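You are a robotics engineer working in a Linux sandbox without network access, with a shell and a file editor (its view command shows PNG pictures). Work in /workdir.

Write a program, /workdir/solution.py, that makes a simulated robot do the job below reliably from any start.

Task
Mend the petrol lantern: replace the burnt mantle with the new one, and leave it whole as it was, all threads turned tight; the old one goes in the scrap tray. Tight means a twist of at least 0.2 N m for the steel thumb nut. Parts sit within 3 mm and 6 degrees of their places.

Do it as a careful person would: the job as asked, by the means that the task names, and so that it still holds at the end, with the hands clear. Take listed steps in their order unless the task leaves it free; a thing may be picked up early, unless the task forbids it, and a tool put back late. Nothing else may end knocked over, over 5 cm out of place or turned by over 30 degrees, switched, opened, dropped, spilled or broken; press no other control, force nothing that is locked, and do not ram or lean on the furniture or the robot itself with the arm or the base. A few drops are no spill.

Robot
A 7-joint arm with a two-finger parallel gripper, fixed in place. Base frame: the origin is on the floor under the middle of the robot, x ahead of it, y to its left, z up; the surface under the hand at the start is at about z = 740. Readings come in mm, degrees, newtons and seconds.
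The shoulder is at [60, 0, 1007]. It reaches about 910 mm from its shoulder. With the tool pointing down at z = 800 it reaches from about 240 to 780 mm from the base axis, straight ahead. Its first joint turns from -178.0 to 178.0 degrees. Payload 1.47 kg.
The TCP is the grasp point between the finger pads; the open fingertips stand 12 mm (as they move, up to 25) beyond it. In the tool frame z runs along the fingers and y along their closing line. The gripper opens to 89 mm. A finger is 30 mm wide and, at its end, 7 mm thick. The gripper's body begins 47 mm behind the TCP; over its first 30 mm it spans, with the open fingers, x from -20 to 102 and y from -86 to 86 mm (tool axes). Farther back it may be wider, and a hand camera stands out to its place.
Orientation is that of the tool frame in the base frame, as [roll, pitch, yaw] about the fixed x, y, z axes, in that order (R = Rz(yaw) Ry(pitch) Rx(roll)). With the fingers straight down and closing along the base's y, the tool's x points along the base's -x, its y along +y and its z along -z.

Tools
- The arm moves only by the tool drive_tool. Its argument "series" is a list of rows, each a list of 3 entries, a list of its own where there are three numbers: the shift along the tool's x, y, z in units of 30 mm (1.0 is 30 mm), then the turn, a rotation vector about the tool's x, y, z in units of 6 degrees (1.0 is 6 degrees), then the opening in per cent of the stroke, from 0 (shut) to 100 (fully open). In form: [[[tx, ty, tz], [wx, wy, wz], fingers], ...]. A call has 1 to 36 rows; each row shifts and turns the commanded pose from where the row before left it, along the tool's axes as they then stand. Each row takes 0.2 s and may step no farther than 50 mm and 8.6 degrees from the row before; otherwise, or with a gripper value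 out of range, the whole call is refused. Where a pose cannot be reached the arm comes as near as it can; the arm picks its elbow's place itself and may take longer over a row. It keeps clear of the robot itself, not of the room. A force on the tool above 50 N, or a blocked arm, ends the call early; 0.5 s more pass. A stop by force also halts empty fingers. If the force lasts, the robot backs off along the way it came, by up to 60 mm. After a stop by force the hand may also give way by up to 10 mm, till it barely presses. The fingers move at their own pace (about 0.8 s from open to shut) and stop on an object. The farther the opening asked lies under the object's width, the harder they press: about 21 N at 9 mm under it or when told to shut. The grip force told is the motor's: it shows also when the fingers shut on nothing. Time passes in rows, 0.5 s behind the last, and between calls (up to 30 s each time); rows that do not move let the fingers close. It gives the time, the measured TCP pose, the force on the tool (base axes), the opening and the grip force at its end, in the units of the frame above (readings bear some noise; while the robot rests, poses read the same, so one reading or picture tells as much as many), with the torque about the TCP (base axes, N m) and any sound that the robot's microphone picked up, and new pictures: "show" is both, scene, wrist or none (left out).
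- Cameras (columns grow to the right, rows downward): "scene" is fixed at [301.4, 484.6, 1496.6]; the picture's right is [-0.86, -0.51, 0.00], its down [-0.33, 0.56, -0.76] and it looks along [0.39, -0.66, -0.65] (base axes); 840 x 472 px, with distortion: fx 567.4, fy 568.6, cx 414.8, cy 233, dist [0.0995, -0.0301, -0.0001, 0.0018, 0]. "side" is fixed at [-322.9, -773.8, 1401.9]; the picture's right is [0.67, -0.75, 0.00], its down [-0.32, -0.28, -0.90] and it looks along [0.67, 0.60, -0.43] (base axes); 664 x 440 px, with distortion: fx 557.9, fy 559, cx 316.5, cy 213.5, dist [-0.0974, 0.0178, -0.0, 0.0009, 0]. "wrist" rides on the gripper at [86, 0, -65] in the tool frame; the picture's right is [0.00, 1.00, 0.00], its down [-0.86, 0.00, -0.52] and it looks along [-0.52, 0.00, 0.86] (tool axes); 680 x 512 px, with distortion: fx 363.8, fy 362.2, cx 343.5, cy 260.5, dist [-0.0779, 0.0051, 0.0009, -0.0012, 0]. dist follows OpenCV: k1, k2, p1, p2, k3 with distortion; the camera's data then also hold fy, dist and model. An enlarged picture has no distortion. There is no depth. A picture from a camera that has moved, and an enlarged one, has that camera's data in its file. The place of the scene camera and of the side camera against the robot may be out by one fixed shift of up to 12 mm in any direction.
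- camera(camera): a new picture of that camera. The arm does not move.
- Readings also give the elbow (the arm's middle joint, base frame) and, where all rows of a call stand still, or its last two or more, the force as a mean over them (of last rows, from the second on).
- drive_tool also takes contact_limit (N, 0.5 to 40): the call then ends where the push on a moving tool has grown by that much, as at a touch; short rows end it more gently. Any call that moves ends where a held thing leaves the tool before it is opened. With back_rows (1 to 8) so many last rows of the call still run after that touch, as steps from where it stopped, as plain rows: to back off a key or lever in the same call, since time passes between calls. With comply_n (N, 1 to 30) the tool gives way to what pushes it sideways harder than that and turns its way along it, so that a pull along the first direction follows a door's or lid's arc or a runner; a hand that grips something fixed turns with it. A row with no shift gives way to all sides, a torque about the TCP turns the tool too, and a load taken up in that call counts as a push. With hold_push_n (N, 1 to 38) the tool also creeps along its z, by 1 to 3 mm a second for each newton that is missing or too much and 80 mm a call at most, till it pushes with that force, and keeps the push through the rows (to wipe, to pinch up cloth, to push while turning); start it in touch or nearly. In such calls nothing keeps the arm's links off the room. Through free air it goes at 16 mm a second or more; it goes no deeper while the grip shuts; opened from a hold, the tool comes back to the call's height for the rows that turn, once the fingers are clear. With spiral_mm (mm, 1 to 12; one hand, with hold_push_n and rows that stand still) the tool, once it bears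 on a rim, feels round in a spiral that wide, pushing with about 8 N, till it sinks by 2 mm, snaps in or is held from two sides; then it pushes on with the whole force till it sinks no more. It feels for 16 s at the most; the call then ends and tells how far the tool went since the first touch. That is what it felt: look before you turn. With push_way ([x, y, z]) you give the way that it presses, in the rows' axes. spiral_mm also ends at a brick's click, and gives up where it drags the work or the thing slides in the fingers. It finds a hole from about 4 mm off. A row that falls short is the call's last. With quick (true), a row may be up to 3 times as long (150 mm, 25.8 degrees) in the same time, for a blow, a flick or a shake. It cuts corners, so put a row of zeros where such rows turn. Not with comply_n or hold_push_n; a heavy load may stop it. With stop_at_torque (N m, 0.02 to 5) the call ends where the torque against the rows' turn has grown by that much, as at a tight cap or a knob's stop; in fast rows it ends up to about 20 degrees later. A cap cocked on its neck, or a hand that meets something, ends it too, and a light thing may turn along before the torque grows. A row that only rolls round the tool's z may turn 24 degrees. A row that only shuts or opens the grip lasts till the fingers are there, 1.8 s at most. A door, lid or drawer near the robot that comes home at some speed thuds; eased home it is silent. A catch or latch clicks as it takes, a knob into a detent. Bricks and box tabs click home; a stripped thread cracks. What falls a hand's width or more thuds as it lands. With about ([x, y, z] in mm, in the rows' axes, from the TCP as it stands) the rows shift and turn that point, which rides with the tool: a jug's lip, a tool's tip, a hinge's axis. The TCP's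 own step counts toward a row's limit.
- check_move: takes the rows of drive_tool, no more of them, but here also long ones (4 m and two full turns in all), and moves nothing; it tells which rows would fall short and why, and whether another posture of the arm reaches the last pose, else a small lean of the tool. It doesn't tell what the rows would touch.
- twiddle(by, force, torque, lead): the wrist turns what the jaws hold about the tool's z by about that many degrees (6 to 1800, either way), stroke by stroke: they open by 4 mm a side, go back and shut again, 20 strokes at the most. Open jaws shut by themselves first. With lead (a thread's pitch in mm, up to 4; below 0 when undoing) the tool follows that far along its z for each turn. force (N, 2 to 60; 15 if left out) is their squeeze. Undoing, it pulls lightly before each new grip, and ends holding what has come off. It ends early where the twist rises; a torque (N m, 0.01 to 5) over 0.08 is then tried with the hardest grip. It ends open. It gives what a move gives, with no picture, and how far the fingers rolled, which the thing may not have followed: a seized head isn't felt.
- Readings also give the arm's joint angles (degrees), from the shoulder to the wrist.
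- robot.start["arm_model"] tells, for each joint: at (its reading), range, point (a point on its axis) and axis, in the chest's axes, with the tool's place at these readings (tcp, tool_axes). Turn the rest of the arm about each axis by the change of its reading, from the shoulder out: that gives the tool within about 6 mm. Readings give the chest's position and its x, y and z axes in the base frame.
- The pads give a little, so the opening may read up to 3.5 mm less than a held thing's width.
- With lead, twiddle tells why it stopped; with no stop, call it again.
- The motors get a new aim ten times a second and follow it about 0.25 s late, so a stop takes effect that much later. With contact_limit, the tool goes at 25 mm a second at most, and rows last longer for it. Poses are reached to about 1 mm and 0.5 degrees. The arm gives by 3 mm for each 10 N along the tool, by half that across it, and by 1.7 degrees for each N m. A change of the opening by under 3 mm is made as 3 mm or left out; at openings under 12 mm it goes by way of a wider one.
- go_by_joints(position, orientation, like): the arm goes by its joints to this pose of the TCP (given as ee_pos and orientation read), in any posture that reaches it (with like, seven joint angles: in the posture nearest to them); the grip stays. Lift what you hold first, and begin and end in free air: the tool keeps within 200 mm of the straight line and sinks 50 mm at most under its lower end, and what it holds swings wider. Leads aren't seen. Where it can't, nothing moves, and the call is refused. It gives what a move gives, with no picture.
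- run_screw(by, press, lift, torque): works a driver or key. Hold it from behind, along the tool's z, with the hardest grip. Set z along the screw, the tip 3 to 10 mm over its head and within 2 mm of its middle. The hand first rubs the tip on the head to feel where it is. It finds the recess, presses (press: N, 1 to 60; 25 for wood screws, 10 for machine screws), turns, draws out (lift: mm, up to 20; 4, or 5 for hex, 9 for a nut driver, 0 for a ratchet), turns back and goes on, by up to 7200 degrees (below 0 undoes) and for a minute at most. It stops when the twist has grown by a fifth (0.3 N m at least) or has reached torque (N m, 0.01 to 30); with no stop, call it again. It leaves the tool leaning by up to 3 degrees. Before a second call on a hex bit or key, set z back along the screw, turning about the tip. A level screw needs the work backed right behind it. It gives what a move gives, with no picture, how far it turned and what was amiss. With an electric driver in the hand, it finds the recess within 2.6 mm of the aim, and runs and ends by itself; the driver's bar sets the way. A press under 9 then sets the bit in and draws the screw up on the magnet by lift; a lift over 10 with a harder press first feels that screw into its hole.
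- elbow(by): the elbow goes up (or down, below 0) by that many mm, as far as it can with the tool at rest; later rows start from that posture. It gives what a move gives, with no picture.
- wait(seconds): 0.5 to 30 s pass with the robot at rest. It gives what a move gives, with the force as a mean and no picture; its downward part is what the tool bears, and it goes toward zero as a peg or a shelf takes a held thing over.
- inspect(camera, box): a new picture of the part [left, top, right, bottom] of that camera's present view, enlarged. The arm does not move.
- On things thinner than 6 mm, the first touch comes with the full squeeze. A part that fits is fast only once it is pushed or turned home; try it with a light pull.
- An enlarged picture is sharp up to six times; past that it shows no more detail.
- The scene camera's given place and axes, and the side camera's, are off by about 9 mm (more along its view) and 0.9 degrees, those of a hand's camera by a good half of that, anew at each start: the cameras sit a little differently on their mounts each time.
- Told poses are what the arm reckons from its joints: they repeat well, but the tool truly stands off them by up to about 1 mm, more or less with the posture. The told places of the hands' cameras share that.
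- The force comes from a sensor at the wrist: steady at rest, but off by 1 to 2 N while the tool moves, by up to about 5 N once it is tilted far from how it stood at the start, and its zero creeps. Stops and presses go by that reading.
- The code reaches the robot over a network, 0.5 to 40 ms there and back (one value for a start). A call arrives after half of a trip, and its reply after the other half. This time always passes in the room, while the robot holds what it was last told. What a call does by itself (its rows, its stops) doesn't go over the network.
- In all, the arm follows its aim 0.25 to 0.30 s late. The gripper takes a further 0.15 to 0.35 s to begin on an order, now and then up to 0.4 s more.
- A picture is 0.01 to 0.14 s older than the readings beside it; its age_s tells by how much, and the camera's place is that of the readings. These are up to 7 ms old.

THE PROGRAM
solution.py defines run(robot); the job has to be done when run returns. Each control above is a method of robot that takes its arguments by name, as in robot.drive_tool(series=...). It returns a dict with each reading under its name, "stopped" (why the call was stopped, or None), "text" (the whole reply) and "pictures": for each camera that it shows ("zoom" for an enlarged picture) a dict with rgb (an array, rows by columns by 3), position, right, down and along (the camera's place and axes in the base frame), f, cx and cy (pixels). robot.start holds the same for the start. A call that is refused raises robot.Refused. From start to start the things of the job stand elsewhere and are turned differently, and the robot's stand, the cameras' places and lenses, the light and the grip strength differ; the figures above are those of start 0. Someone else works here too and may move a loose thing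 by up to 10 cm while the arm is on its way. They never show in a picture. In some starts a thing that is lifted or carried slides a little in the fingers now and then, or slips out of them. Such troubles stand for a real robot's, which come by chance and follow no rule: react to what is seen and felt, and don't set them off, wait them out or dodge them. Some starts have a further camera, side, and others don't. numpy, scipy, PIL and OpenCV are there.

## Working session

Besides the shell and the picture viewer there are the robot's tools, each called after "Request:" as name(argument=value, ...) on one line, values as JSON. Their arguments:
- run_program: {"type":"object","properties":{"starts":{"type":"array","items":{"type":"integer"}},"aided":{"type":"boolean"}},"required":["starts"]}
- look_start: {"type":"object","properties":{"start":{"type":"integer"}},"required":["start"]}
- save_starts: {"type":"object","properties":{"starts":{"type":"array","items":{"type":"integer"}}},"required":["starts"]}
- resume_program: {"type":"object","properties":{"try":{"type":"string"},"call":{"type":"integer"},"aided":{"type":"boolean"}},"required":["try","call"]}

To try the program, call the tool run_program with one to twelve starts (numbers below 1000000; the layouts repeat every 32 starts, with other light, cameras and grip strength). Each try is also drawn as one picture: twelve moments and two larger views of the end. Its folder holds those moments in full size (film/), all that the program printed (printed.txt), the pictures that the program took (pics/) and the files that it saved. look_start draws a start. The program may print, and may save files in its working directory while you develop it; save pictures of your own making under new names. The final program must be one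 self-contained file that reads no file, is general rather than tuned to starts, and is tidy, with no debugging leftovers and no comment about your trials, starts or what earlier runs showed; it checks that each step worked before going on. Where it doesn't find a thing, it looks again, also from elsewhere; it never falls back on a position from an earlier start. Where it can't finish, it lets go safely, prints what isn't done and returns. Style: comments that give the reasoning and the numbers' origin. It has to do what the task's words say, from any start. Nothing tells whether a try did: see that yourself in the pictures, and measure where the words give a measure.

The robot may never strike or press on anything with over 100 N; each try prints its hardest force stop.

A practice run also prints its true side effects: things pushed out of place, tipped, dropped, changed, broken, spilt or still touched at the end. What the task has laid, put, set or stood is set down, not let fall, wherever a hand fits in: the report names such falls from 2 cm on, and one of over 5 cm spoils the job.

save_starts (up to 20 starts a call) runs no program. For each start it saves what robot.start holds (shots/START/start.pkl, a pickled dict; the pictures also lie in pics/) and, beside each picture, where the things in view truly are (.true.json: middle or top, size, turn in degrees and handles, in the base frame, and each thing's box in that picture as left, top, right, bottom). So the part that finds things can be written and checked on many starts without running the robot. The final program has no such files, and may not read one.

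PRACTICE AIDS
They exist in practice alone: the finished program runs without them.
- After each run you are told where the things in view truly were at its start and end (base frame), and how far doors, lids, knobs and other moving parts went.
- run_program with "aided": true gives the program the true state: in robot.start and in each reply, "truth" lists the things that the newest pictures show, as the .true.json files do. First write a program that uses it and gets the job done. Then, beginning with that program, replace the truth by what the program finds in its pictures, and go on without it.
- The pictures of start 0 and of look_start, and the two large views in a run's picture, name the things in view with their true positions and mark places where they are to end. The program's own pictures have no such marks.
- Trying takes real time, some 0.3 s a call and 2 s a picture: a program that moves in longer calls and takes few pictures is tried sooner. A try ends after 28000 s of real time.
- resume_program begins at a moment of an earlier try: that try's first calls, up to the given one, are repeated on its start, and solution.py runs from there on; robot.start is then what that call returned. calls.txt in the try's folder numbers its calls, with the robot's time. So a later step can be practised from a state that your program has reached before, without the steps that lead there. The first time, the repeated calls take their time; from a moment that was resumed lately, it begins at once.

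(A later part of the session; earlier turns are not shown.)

View /workdir/view/ends33.png

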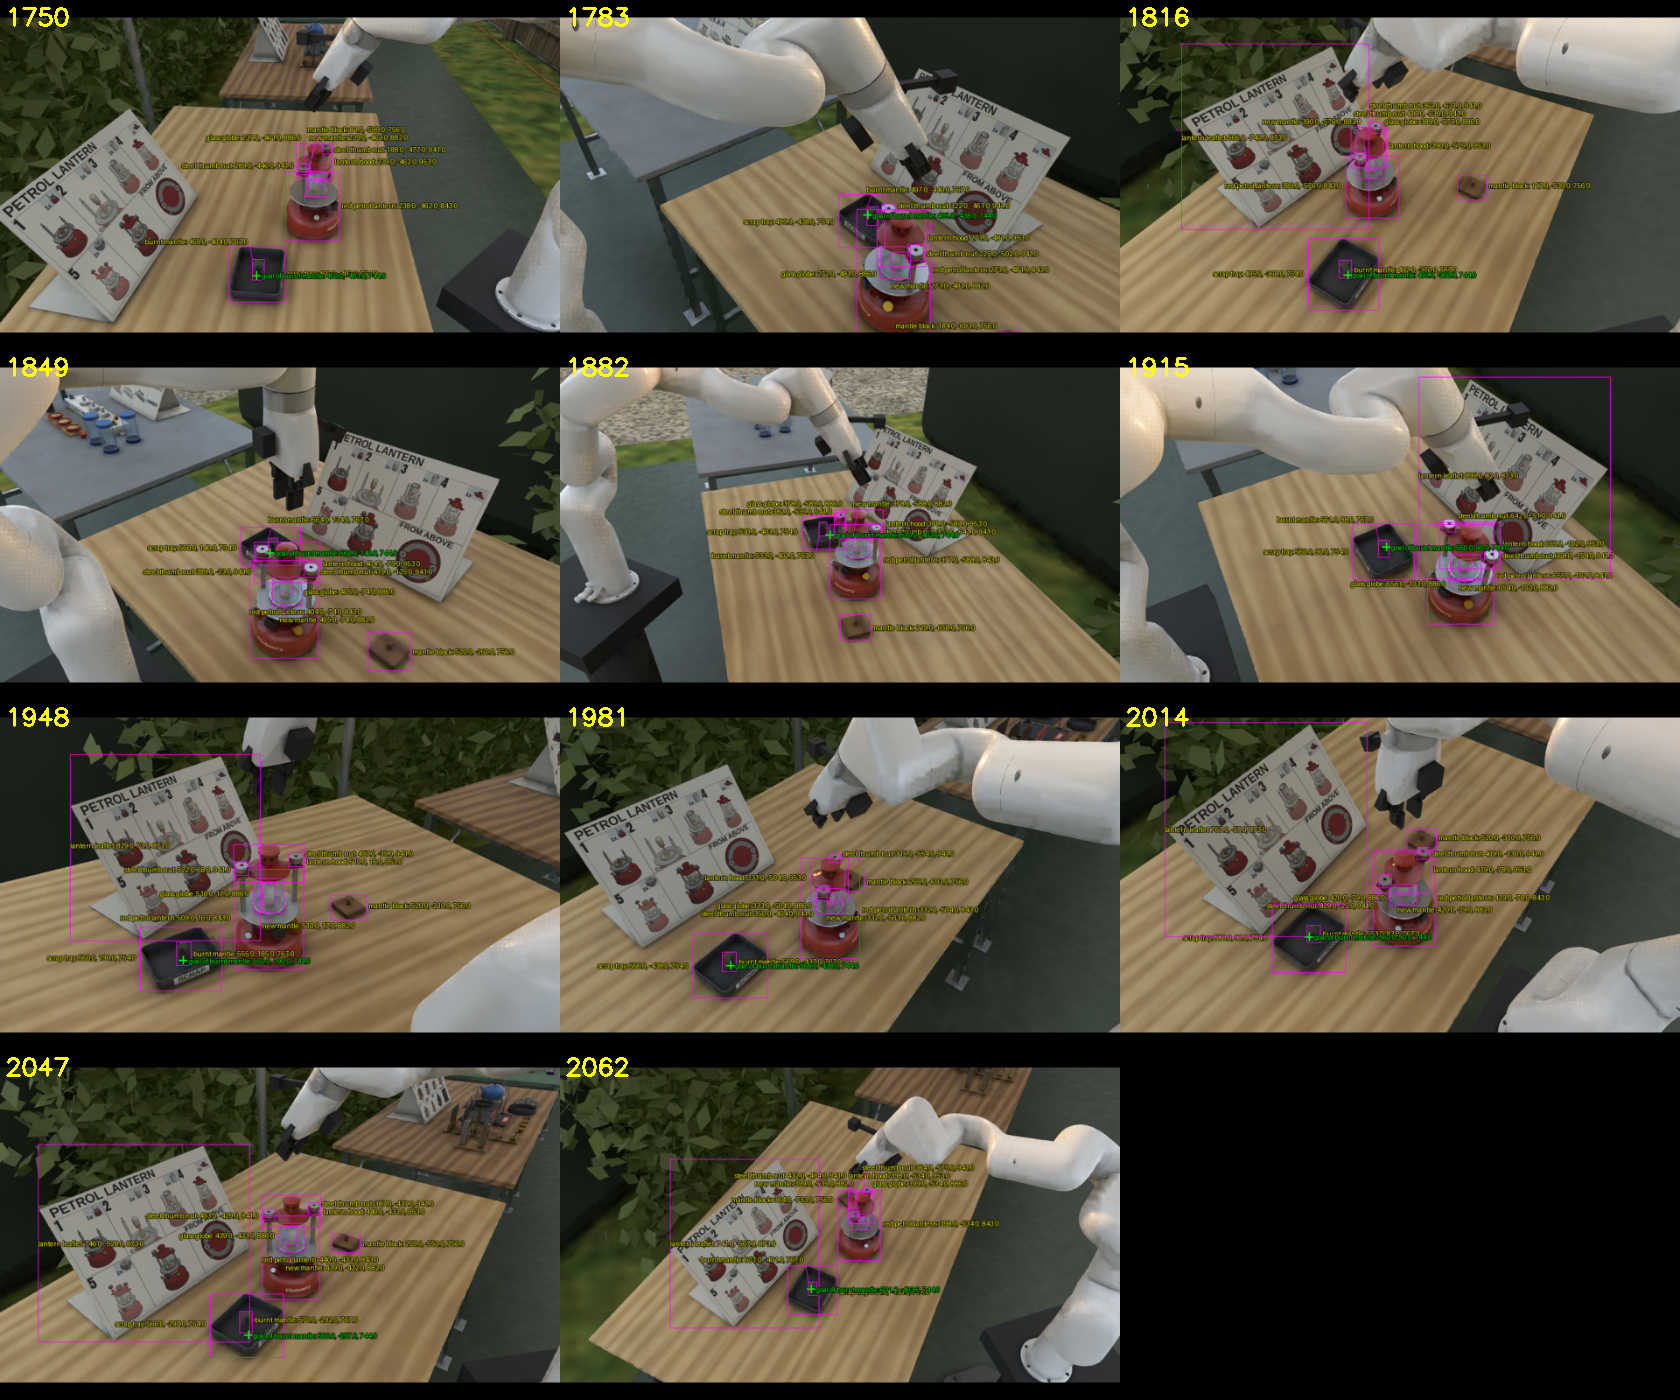

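Request:
run_program(starts=[2080,2081,2084,2086,2088,2089,2093,2095,2096,2098])

```text
start 2080: the program ran to its end; ended at 885 s after 556 calls; force stops 0; side effects: none; picture: runs/034_start2080/film.png
truly, at the start (base frame, mm): red petrol lantern middle [616.0, -164.0, 843.0], turned -99.0 degrees; new mantle middle [424.0, -348.0, 763.0], turned -147.0 degrees; glass globe middle [616.0, -164.0, 886.0], turned -99.0 degrees; lantern hood middle [616.0, -164.0, 953.0], turned -99.0 degrees; steel thumb nut middle [624.0, -111.0, 941.0], turned -99.0 degrees; steel thumb nut middle [608.0, -216.0, 941.0], turned -99.0 degrees; burnt mantle middle [616.0, -164.0, 882.0], turned -99.0 degrees; lamp scrap top [560.0, 40.0, 744.0], turned -90.0 degrees
truly, at the end (base frame, mm): red petrol lantern middle [615.0, -164.0, 843.0], turned -99.0 degrees; new mantle middle [616.0, -164.0, 882.0], turned -163.0 degrees; glass globe middle [616.0, -165.0, 886.0], turned 171.0 degrees; lantern hood middle [616.0, -163.0, 953.0], turned -99.0 degrees; steel thumb nut middle [624.0, -111.0, 941.0], turned 101.0 degrees; steel thumb nut middle [607.0, -216.0, 941.0], turned -10.0 degrees; burnt mantle middle [561.0, 34.0, 767.0], turned -24.0 degrees; lamp scrap top [560.0, 40.0, 744.0], turned -90.0 degrees; lantern leaflet middle [892.0, -39.0, 873.0], turned -105.0 degrees; scrap tray middle [560.0, 40.0, 754.0], turned -90.0 degrees; mantle block middle [520.0, -360.0, 756.0], turned -90.0 degrees
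The globe slipped out of the fingers.
A nut is tightened with 0.32 N m.
A nut is tightened with 0.29 N m.
The lantern is mended.

start 2081: the program ran to its end; ended at 860 s after 538 calls; force stops 0; side effects: none; picture: runs/034_start2081/film.png
truly, at the start (base frame, mm): red petrol lantern middle [330.0, -530.0, 843.0], turned 174.0 degrees; new mantle middle [393.0, -720.0, 763.0], turned -128.0 degrees; glass globe middle [330.0, -530.0, 886.0], turned 174.0 degrees; lantern hood middle [330.0, -530.0, 953.0], turned 174.0 degrees; steel thumb nut middle [382.0, -536.0, 941.0], turned 174.0 degrees; steel thumb nut middle [277.0, -525.0, 941.0], turned 174.0 degrees; burnt mantle middle [330.0, -530.0, 882.0], turned 174.0 degrees; lamp scrap top [566.0, -438.0, 744.0], turned -135.0 degrees
truly, at the end (base frame, mm): red petrol lantern middle [333.0, -528.0, 843.0], turned 170.0 degrees; new mantle middle [334.0, -529.0, 882.0], turned -175.0 degrees; glass globe middle [334.0, -529.0, 886.0], turned -170.0 degrees; lantern hood middle [333.0, -529.0, 953.0], turned 170.0 degrees; steel thumb nut middle [386.0, -537.0, 941.0], turned -110.0 degrees; steel thumb nut middle [281.0, -520.0, 941.0], turned -88.0 degrees; burnt mantle middle [560.0, -438.0, 767.0], turned -129.0 degrees; lamp scrap top [566.0, -438.0, 744.0], turned -135.0 degrees; mantle block middle [255.0, -693.0, 756.0], turned -135.0 degrees; scrap tray middle [566.0, -438.0, 754.0], turned -135.0 degrees; lantern leaflet middle [665.0, -636.0, 873.0], turned -138.0 degrees
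The hood slipped out of the fingers.
A nut is tightened with 0.32 N m.
A nut is tightened with 0.32 N m.
The lantern is mended.

start 2084: the program ran to its end; ended at 786 s after 494 calls; force stops 0; side effects: none; picture: runs/034_start2084/film.png
truly, at the start (base frame, mm): red petrol lantern middle [384.0, -525.0, 843.0], turned -128.0 degrees; new mantle middle [274.0, -578.0, 763.0], turned -43.0 degrees; glass globe middle [384.0, -525.0, 886.0], turned -128.0 degrees; lantern hood middle [384.0, -525.0, 953.0], turned -128.0 degrees; steel thumb nut middle [416.0, -484.0, 941.0], turned -128.0 degrees; steel thumb nut middle [351.0, -567.0, 941.0], turned -128.0 degrees; burnt mantle middle [384.0, -525.0, 882.0], turned -128.0 degrees; lamp scrap top [530.0, -403.0, 744.0], turned -135.0 degrees
truly, at the end (base frame, mm): red petrol lantern middle [383.0, -524.0, 843.0], turned -128.0 degrees; new mantle middle [383.0, -525.0, 882.0], turned 20.0 degrees; glass globe middle [384.0, -524.0, 886.0], turned -170.0 degrees; lantern hood middle [384.0, -524.0, 953.0], turned -128.0 degrees; steel thumb nut middle [416.0, -482.0, 941.0], turned -148.0 degrees; steel thumb nut middle [351.0, -566.0, 941.0], turned 144.0 degrees; burnt mantle middle [532.0, -404.0, 767.0], turned 37.0 degrees; lamp scrap top [530.0, -403.0, 744.0], turned -135.0 degrees; scrap tray middle [530.0, -403.0, 754.0], turned -135.0 degrees; mantle block middle [219.0, -658.0, 756.0], turned -135.0 degrees; lantern leaflet middle [656.0, -711.0, 873.0], turned -127.0 degrees
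A nut is tightened with 0.30 N m.
A nut is tightened with 0.29 N m.
The lantern is mended.

start 2086: the program ran to its end; ended at 797 s after 524 calls; force stops 0; side effects: none; picture: runs/034_start2086/film.png
truly, at the start (base frame, mm): red petrol lantern middle [262.0, -472.0, 843.0], turned 177.0 degrees; new mantle middle [335.0, -625.0, 763.0], turned 64.0 degrees; glass globe middle [262.0, -472.0, 886.0], turned 177.0 degrees; lantern hood middle [262.0, -472.0, 953.0], turned 177.0 degrees; steel thumb nut middle [315.0, -475.0, 941.0], turned 177.0 degrees; steel thumb nut middle [209.0, -470.0, 941.0], turned 177.0 degrees; burnt mantle middle [262.0, -472.0, 882.0], turned 177.0 degrees; lamp scrap top [460.0, -403.0, 744.0], turned -135.0 degrees
truly, at the end (base frame, mm): red petrol lantern middle [262.0, -472.0, 843.0], turned 177.0 degrees; new mantle middle [262.0, -472.0, 882.0], turned 111.0 degrees; glass globe middle [263.0, -473.0, 886.0], turned -127.0 degrees; lantern hood middle [262.0, -473.0, 953.0], turned 177.0 degrees; steel thumb nut middle [315.0, -475.0, 941.0], turned -101.0 degrees; steel thumb nut middle [209.0, -470.0, 941.0], turned -17.0 degrees; burnt mantle middle [460.0, -407.0, 767.0], turned -62.0 degrees; lamp scrap top [460.0, -403.0, 744.0], turned -135.0 degrees; scrap tray middle [460.0, -403.0, 754.0], turned -135.0 degrees; mantle block middle [148.0, -658.0, 756.0], turned -135.0 degrees
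A nut is tightened with 0.29 N m.
A nut is tightened with 0.28 N m.
The lantern is mended.

start 2088: the program ran to its end; ended at 993 s after 736 calls; force stops 0; side effects: none; picture: runs/034_start2088/film.png
truly, at the start (base frame, mm): red petrol lantern middle [366.0, -593.0, 843.0], turned 164.0 degrees; new mantle middle [153.0, -705.0, 763.0], turned -80.0 degrees; glass globe middle [366.0, -593.0, 886.0], turned 164.0 degrees; lantern hood middle [366.0, -593.0, 953.0], turned 164.0 degrees; steel thumb nut middle [417.0, -607.0, 941.0], turned 164.0 degrees; steel thumb nut middle [315.0, -578.0, 941.0], turned 164.0 degrees; burnt mantle middle [366.0, -593.0, 882.0], turned 164.0 degrees; lamp scrap top [530.0, -403.0, 744.0], turned -135.0 degrees
truly, at the end (base frame, mm): red petrol lantern middle [367.0, -590.0, 843.0], turned 164.0 degrees; new mantle middle [367.0, -590.0, 882.0], turned 25.0 degrees; glass globe middle [367.0, -589.0, 886.0], turned -164.0 degrees; lantern hood middle [367.0, -590.0, 953.0], turned 164.0 degrees; steel thumb nut middle [418.0, -605.0, 941.0], turned 176.0 degrees; steel thumb nut middle [316.0, -575.0, 941.0], turned 130.0 degrees; burnt mantle middle [532.0, -404.0, 767.0], turned -100.0 degrees; lamp scrap top [530.0, -403.0, 744.0], turned -135.0 degrees; lantern leaflet middle [571.0, -754.0, 873.0], turned -134.0 degrees; mantle block middle [191.0, -672.0, 756.0], turned -153.0 degrees; scrap tray middle [530.0, -403.0, 754.0], turned -135.0 degrees
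A nut is tightened with 0.26 N m.
A nut is tightened with 0.26 N m.
The lantern is mended.

start 2089: the program ran to its end; ended at 799 s after 504 calls; force stops 0; side effects: none; picture: runs/034_start2089/film.png
truly, at the start (base frame, mm): red petrol lantern middle [523.0, -454.0, 843.0], turned -156.0 degrees; new mantle middle [364.0, -479.0, 763.0], turned -56.0 degrees; glass globe middle [523.0, -454.0, 886.0], turned -156.0 degrees; lantern hood middle [523.0, -454.0, 953.0], turned -156.0 degrees; steel thumb nut middle [572.0, -432.0, 941.0], turned -156.0 degrees; steel thumb nut middle [475.0, -476.0, 941.0], turned -156.0 degrees; burnt mantle middle [523.0, -454.0, 882.0], turned -156.0 degrees; lamp scrap top [636.0, -297.0, 744.0], turned -135.0 degrees
truly, at the end (base frame, mm): red petrol lantern middle [522.0, -454.0, 843.0], turned -155.0 degrees; new mantle middle [522.0, -454.0, 882.0], turned 95.0 degrees; glass globe middle [522.0, -454.0, 886.0], turned -96.0 degrees; lantern hood middle [522.0, -454.0, 953.0], turned -155.0 degrees; steel thumb nut middle [570.0, -432.0, 941.0], turned -106.0 degrees; steel thumb nut middle [473.0, -476.0, 941.0], turned 65.0 degrees; burnt mantle middle [639.0, -297.0, 767.0], turned -135.0 degrees; lamp scrap top [636.0, -297.0, 744.0], turned -135.0 degrees; lantern leaflet middle [716.0, -645.0, 873.0], turned -120.0 degrees; scrap tray middle [636.0, -297.0, 754.0], turned -135.0 degrees; mantle block middle [325.0, -552.0, 756.0], turned -135.0 degrees
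A nut is tightened with 0.32 N m.
A nut is tightened with 0.33 N m.
The lantern is mended.

start 2093: the program ran to its end; ended at 835 s after 530 calls; force stops 0; side effects: none; picture: runs/034_start2093/film.png
truly, at the start (base frame, mm): red petrol lantern middle [371.0, -594.0, 843.0], turned -92.0 degrees; new mantle middle [238.0, -736.0, 763.0], turned 155.0 degrees; glass globe middle [371.0, -594.0, 886.0], turned -92.0 degrees; lantern hood middle [371.0, -594.0, 953.0], turned -92.0 degrees; steel thumb nut middle [373.0, -541.0, 941.0], turned -92.0 degrees; steel thumb nut middle [369.0, -647.0, 941.0], turned -92.0 degrees; burnt mantle middle [371.0, -594.0, 882.0], turned -92.0 degrees; lamp scrap top [530.0, -403.0, 744.0], turned -135.0 degrees
truly, at the end (base frame, mm): red petrol lantern middle [369.0, -594.0, 843.0], turned -92.0 degrees; new mantle middle [369.0, -594.0, 882.0], turned 175.0 degrees; glass globe middle [369.0, -594.0, 886.0], turned -86.0 degrees; lantern hood middle [369.0, -594.0, 953.0], turned -92.0 degrees; steel thumb nut middle [371.0, -541.0, 941.0], turned -6.0 degrees; steel thumb nut middle [368.0, -647.0, 941.0], turned 39.0 degrees; burnt mantle middle [530.0, -406.0, 767.0], turned -23.0 degrees; lamp scrap top [530.0, -403.0, 744.0], turned -135.0 degrees; mantle block middle [219.0, -658.0, 756.0], turned -135.0 degrees; scrap tray middle [530.0, -403.0, 754.0], turned -135.0 degrees
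A nut is tightened with 0.29 N m.
A nut is tightened with 0.33 N m.
The lantern is mended.

start 2095: the program ran to its end; ended at 789 s after 501 calls; force stops 0; side effects: none; picture: runs/034_start2095/film.png
truly, at the start (base frame, mm): red petrol lantern middle [388.0, -463.0, 843.0], turned -147.0 degrees; new mantle middle [284.0, -780.0, 763.0], turned 144.0 degrees; glass globe middle [388.0, -463.0, 886.0], turned -147.0 degrees; lantern hood middle [388.0, -463.0, 953.0], turned -147.0 degrees; steel thumb nut middle [432.0, -434.0, 941.0], turned -147.0 degrees; steel thumb nut middle [343.0, -492.0, 941.0], turned -147.0 degrees; burnt mantle middle [388.0, -463.0, 882.0], turned -147.0 degrees; lamp scrap top [636.0, -438.0, 744.0], turned -135.0 degrees
truly, at the end (base frame, mm): red petrol lantern middle [387.0, -461.0, 843.0], turned -147.0 degrees; new mantle middle [388.0, -461.0, 882.0], turned -141.0 degrees; glass globe middle [388.0, -462.0, 886.0], turned -110.0 degrees; lantern hood middle [388.0, -461.0, 953.0], turned -147.0 degrees; steel thumb nut middle [431.0, -432.0, 941.0], turned -4.0 degrees; steel thumb nut middle [343.0, -490.0, 941.0], turned -179.0 degrees; burnt mantle middle [642.0, -439.0, 767.0], turned -116.0 degrees; lamp scrap top [636.0, -438.0, 744.0], turned -135.0 degrees; mantle block middle [325.0, -693.0, 756.0], turned -135.0 degrees; scrap tray middle [636.0, -438.0, 754.0], turned -135.0 degrees
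A nut is tightened with 0.30 N m.
A nut is tightened with 0.33 N m.
The lantern is mended.

start 2096: the program ran to its end; ended at 910 s after 577 calls; force stops 0; side effects: none; picture: runs/034_start2096/film.png
truly, at the start (base frame, mm): red petrol lantern middle [403.0, -466.0, 843.0], turned -146.0 degrees; new mantle middle [400.0, -627.0, 763.0], turned -47.0 degrees; glass globe middle [403.0, -466.0, 886.0], turned -146.0 degrees; lantern hood middle [403.0, -466.0, 953.0], turned -146.0 degrees; steel thumb nut middle [447.0, -436.0, 941.0], turned -146.0 degrees; steel thumb nut middle [360.0, -496.0, 941.0], turned -146.0 degrees; burnt mantle middle [403.0, -466.0, 882.0], turned -146.0 degrees; lamp scrap top [601.0, -332.0, 744.0], turned -135.0 degrees
truly, at the end (base frame, mm): red petrol lantern middle [404.0, -466.0, 843.0], turned -147.0 degrees; new mantle middle [405.0, -466.0, 882.0], turned 64.0 degrees; glass globe middle [405.0, -466.0, 886.0], turned -99.0 degrees; lantern hood middle [405.0, -466.0, 953.0], turned -147.0 degrees; steel thumb nut middle [449.0, -437.0, 941.0], turned 31.0 degrees; steel thumb nut middle [360.0, -495.0, 941.0], turned 87.0 degrees; burnt mantle middle [606.0, -337.0, 767.0], turned -115.0 degrees; lamp scrap top [601.0, -332.0, 744.0], turned -135.0 degrees; lantern leaflet middle [592.0, -656.0, 873.0], turned -130.0 degrees; mantle block middle [290.0, -587.0, 756.0], turned -135.0 degrees; scrap tray middle [601.0, -332.0, 754.0], turned -135.0 degrees
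The nut slipped out of the fingers.
A nut is tightened with 0.28 N m.
A nut is tightened with 0.29 N m.
The lantern is mended.

start 2098: the program ran to its end; ended at 889 s after 545 calls; force stops 0; side effects: none; picture: runs/034_start2098/film.png
truly, at the start (base frame, mm): red petrol lantern middle [502.0, -12.0, 843.0], turned -132.0 degrees; new mantle middle [556.0, -218.0, 753.0], turned 75.0 degrees; glass globe middle [502.0, -12.0, 886.0], turned -132.0 degrees; lantern hood middle [502.0, -12.0, 953.0], turned -132.0 degrees; steel thumb nut middle [537.0, 27.0, 941.0], turned -132.0 degrees; steel thumb nut middle [466.0, -52.0, 941.0], turned -132.0 degrees; burnt mantle middle [502.0, -12.0, 882.0], turned -132.0 degrees; lamp scrap top [560.0, 190.0, 744.0], turned -90.0 degrees; scrap tray middle [560.0, 190.0, 754.0], turned -90.0 degrees
truly, at the end (base frame, mm): red petrol lantern middle [502.0, -12.0, 843.0], turned -132.0 degrees; new mantle middle [502.0, -12.0, 882.0], turned 120.0 degrees; glass globe middle [501.0, -13.0, 886.0], turned -148.0 degrees; lantern hood middle [502.0, -12.0, 953.0], turned -132.0 degrees; steel thumb nut middle [537.0, 27.0, 941.0], turned 16.0 degrees; steel thumb nut middle [466.0, -52.0, 941.0], turned -162.0 degrees; burnt mantle middle [554.0, 186.0, 767.0], turned 138.0 degrees; lamp scrap top [560.0, 190.0, 744.0], turned -90.0 degrees; scrap tray middle [560.0, 190.0, 754.0], turned -90.0 degrees; mantle block middle [616.0, -209.0, 756.0], turned -106.0 degrees; lantern leaflet middle [774.0, 189.0, 873.0], turned -103.0 degrees
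A nut is tightened with 0.30 N m.
A nut is tightened with 0.28 N m.
The lantern is mended.
```

```bash
cd /workdir; cmp solution.py dev/final_033.py && cmp solution.py runs/034_start2098/solution.py && echo "clean build, same as tried"; grep -H slipped runs/03[34]_*/printed.txt; cat runs/03[34]_*/printed.txt | grep -o "0\.[0-9]* N m" | sort | sed -n '1p;$p'; cat runs/03[34]_*/printed.txt | grep -c "is mended"; python3 - <<'E'
import cv2,glob,numpy as np
ims=[]
for d in sorted(glob.glob('/workdir/runs/034_start*')):
    im=cv2.imread(sorted(glob.glob(d+'/film/*'))[-1])
    im=cv2.resize(im,(560,315)); cv2.putText(im,d.split('start')[1],(5,25),0,.8,(0,255,255),2); ims.append(im)
while len(ims)%3: ims.append(ims[0]*0)
cv2.imwrite('/workdir/view/ends34.png',np.vstack([np.hstack(ims[i:i+3]) for i in range(0,len(ims),3)]))
E
```

```text
clean build, same as tried
runs/033_start1849/printed.txt:The hood slipped out of the fingers.
runs/033_start1915/printed.txt:The globe slipped out of the fingers.
runs/033_start2062/printed.txt:The nut slipped out of the fingers.
runs/034_start2080/printed.txt:The globe slipped out of the fingers.
runs/034_start2081/printed.txt:The hood slipped out of the fingers.
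runs/034_start2096/printed.txt:The nut slipped out of the fingers.
0.24 N m
0.34 N m
21
```

View /workdir/view/ends34.png

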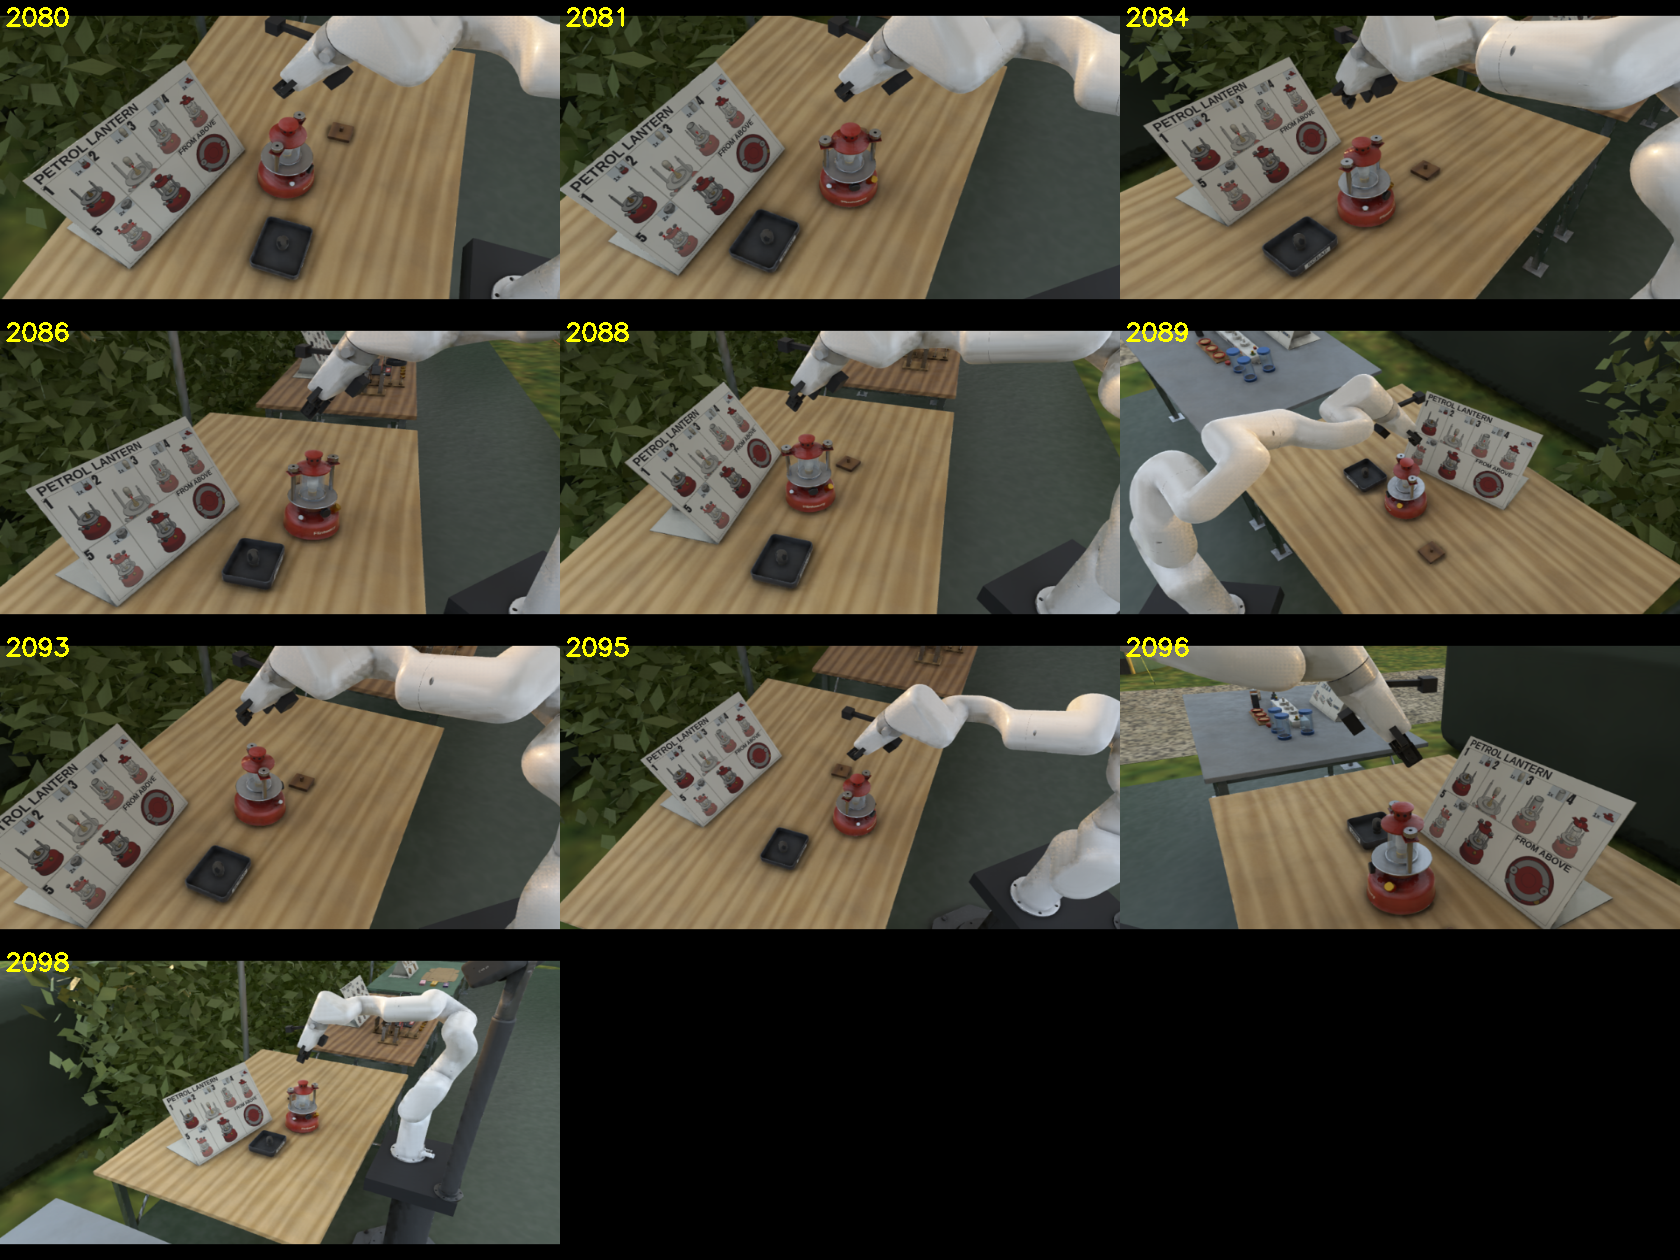

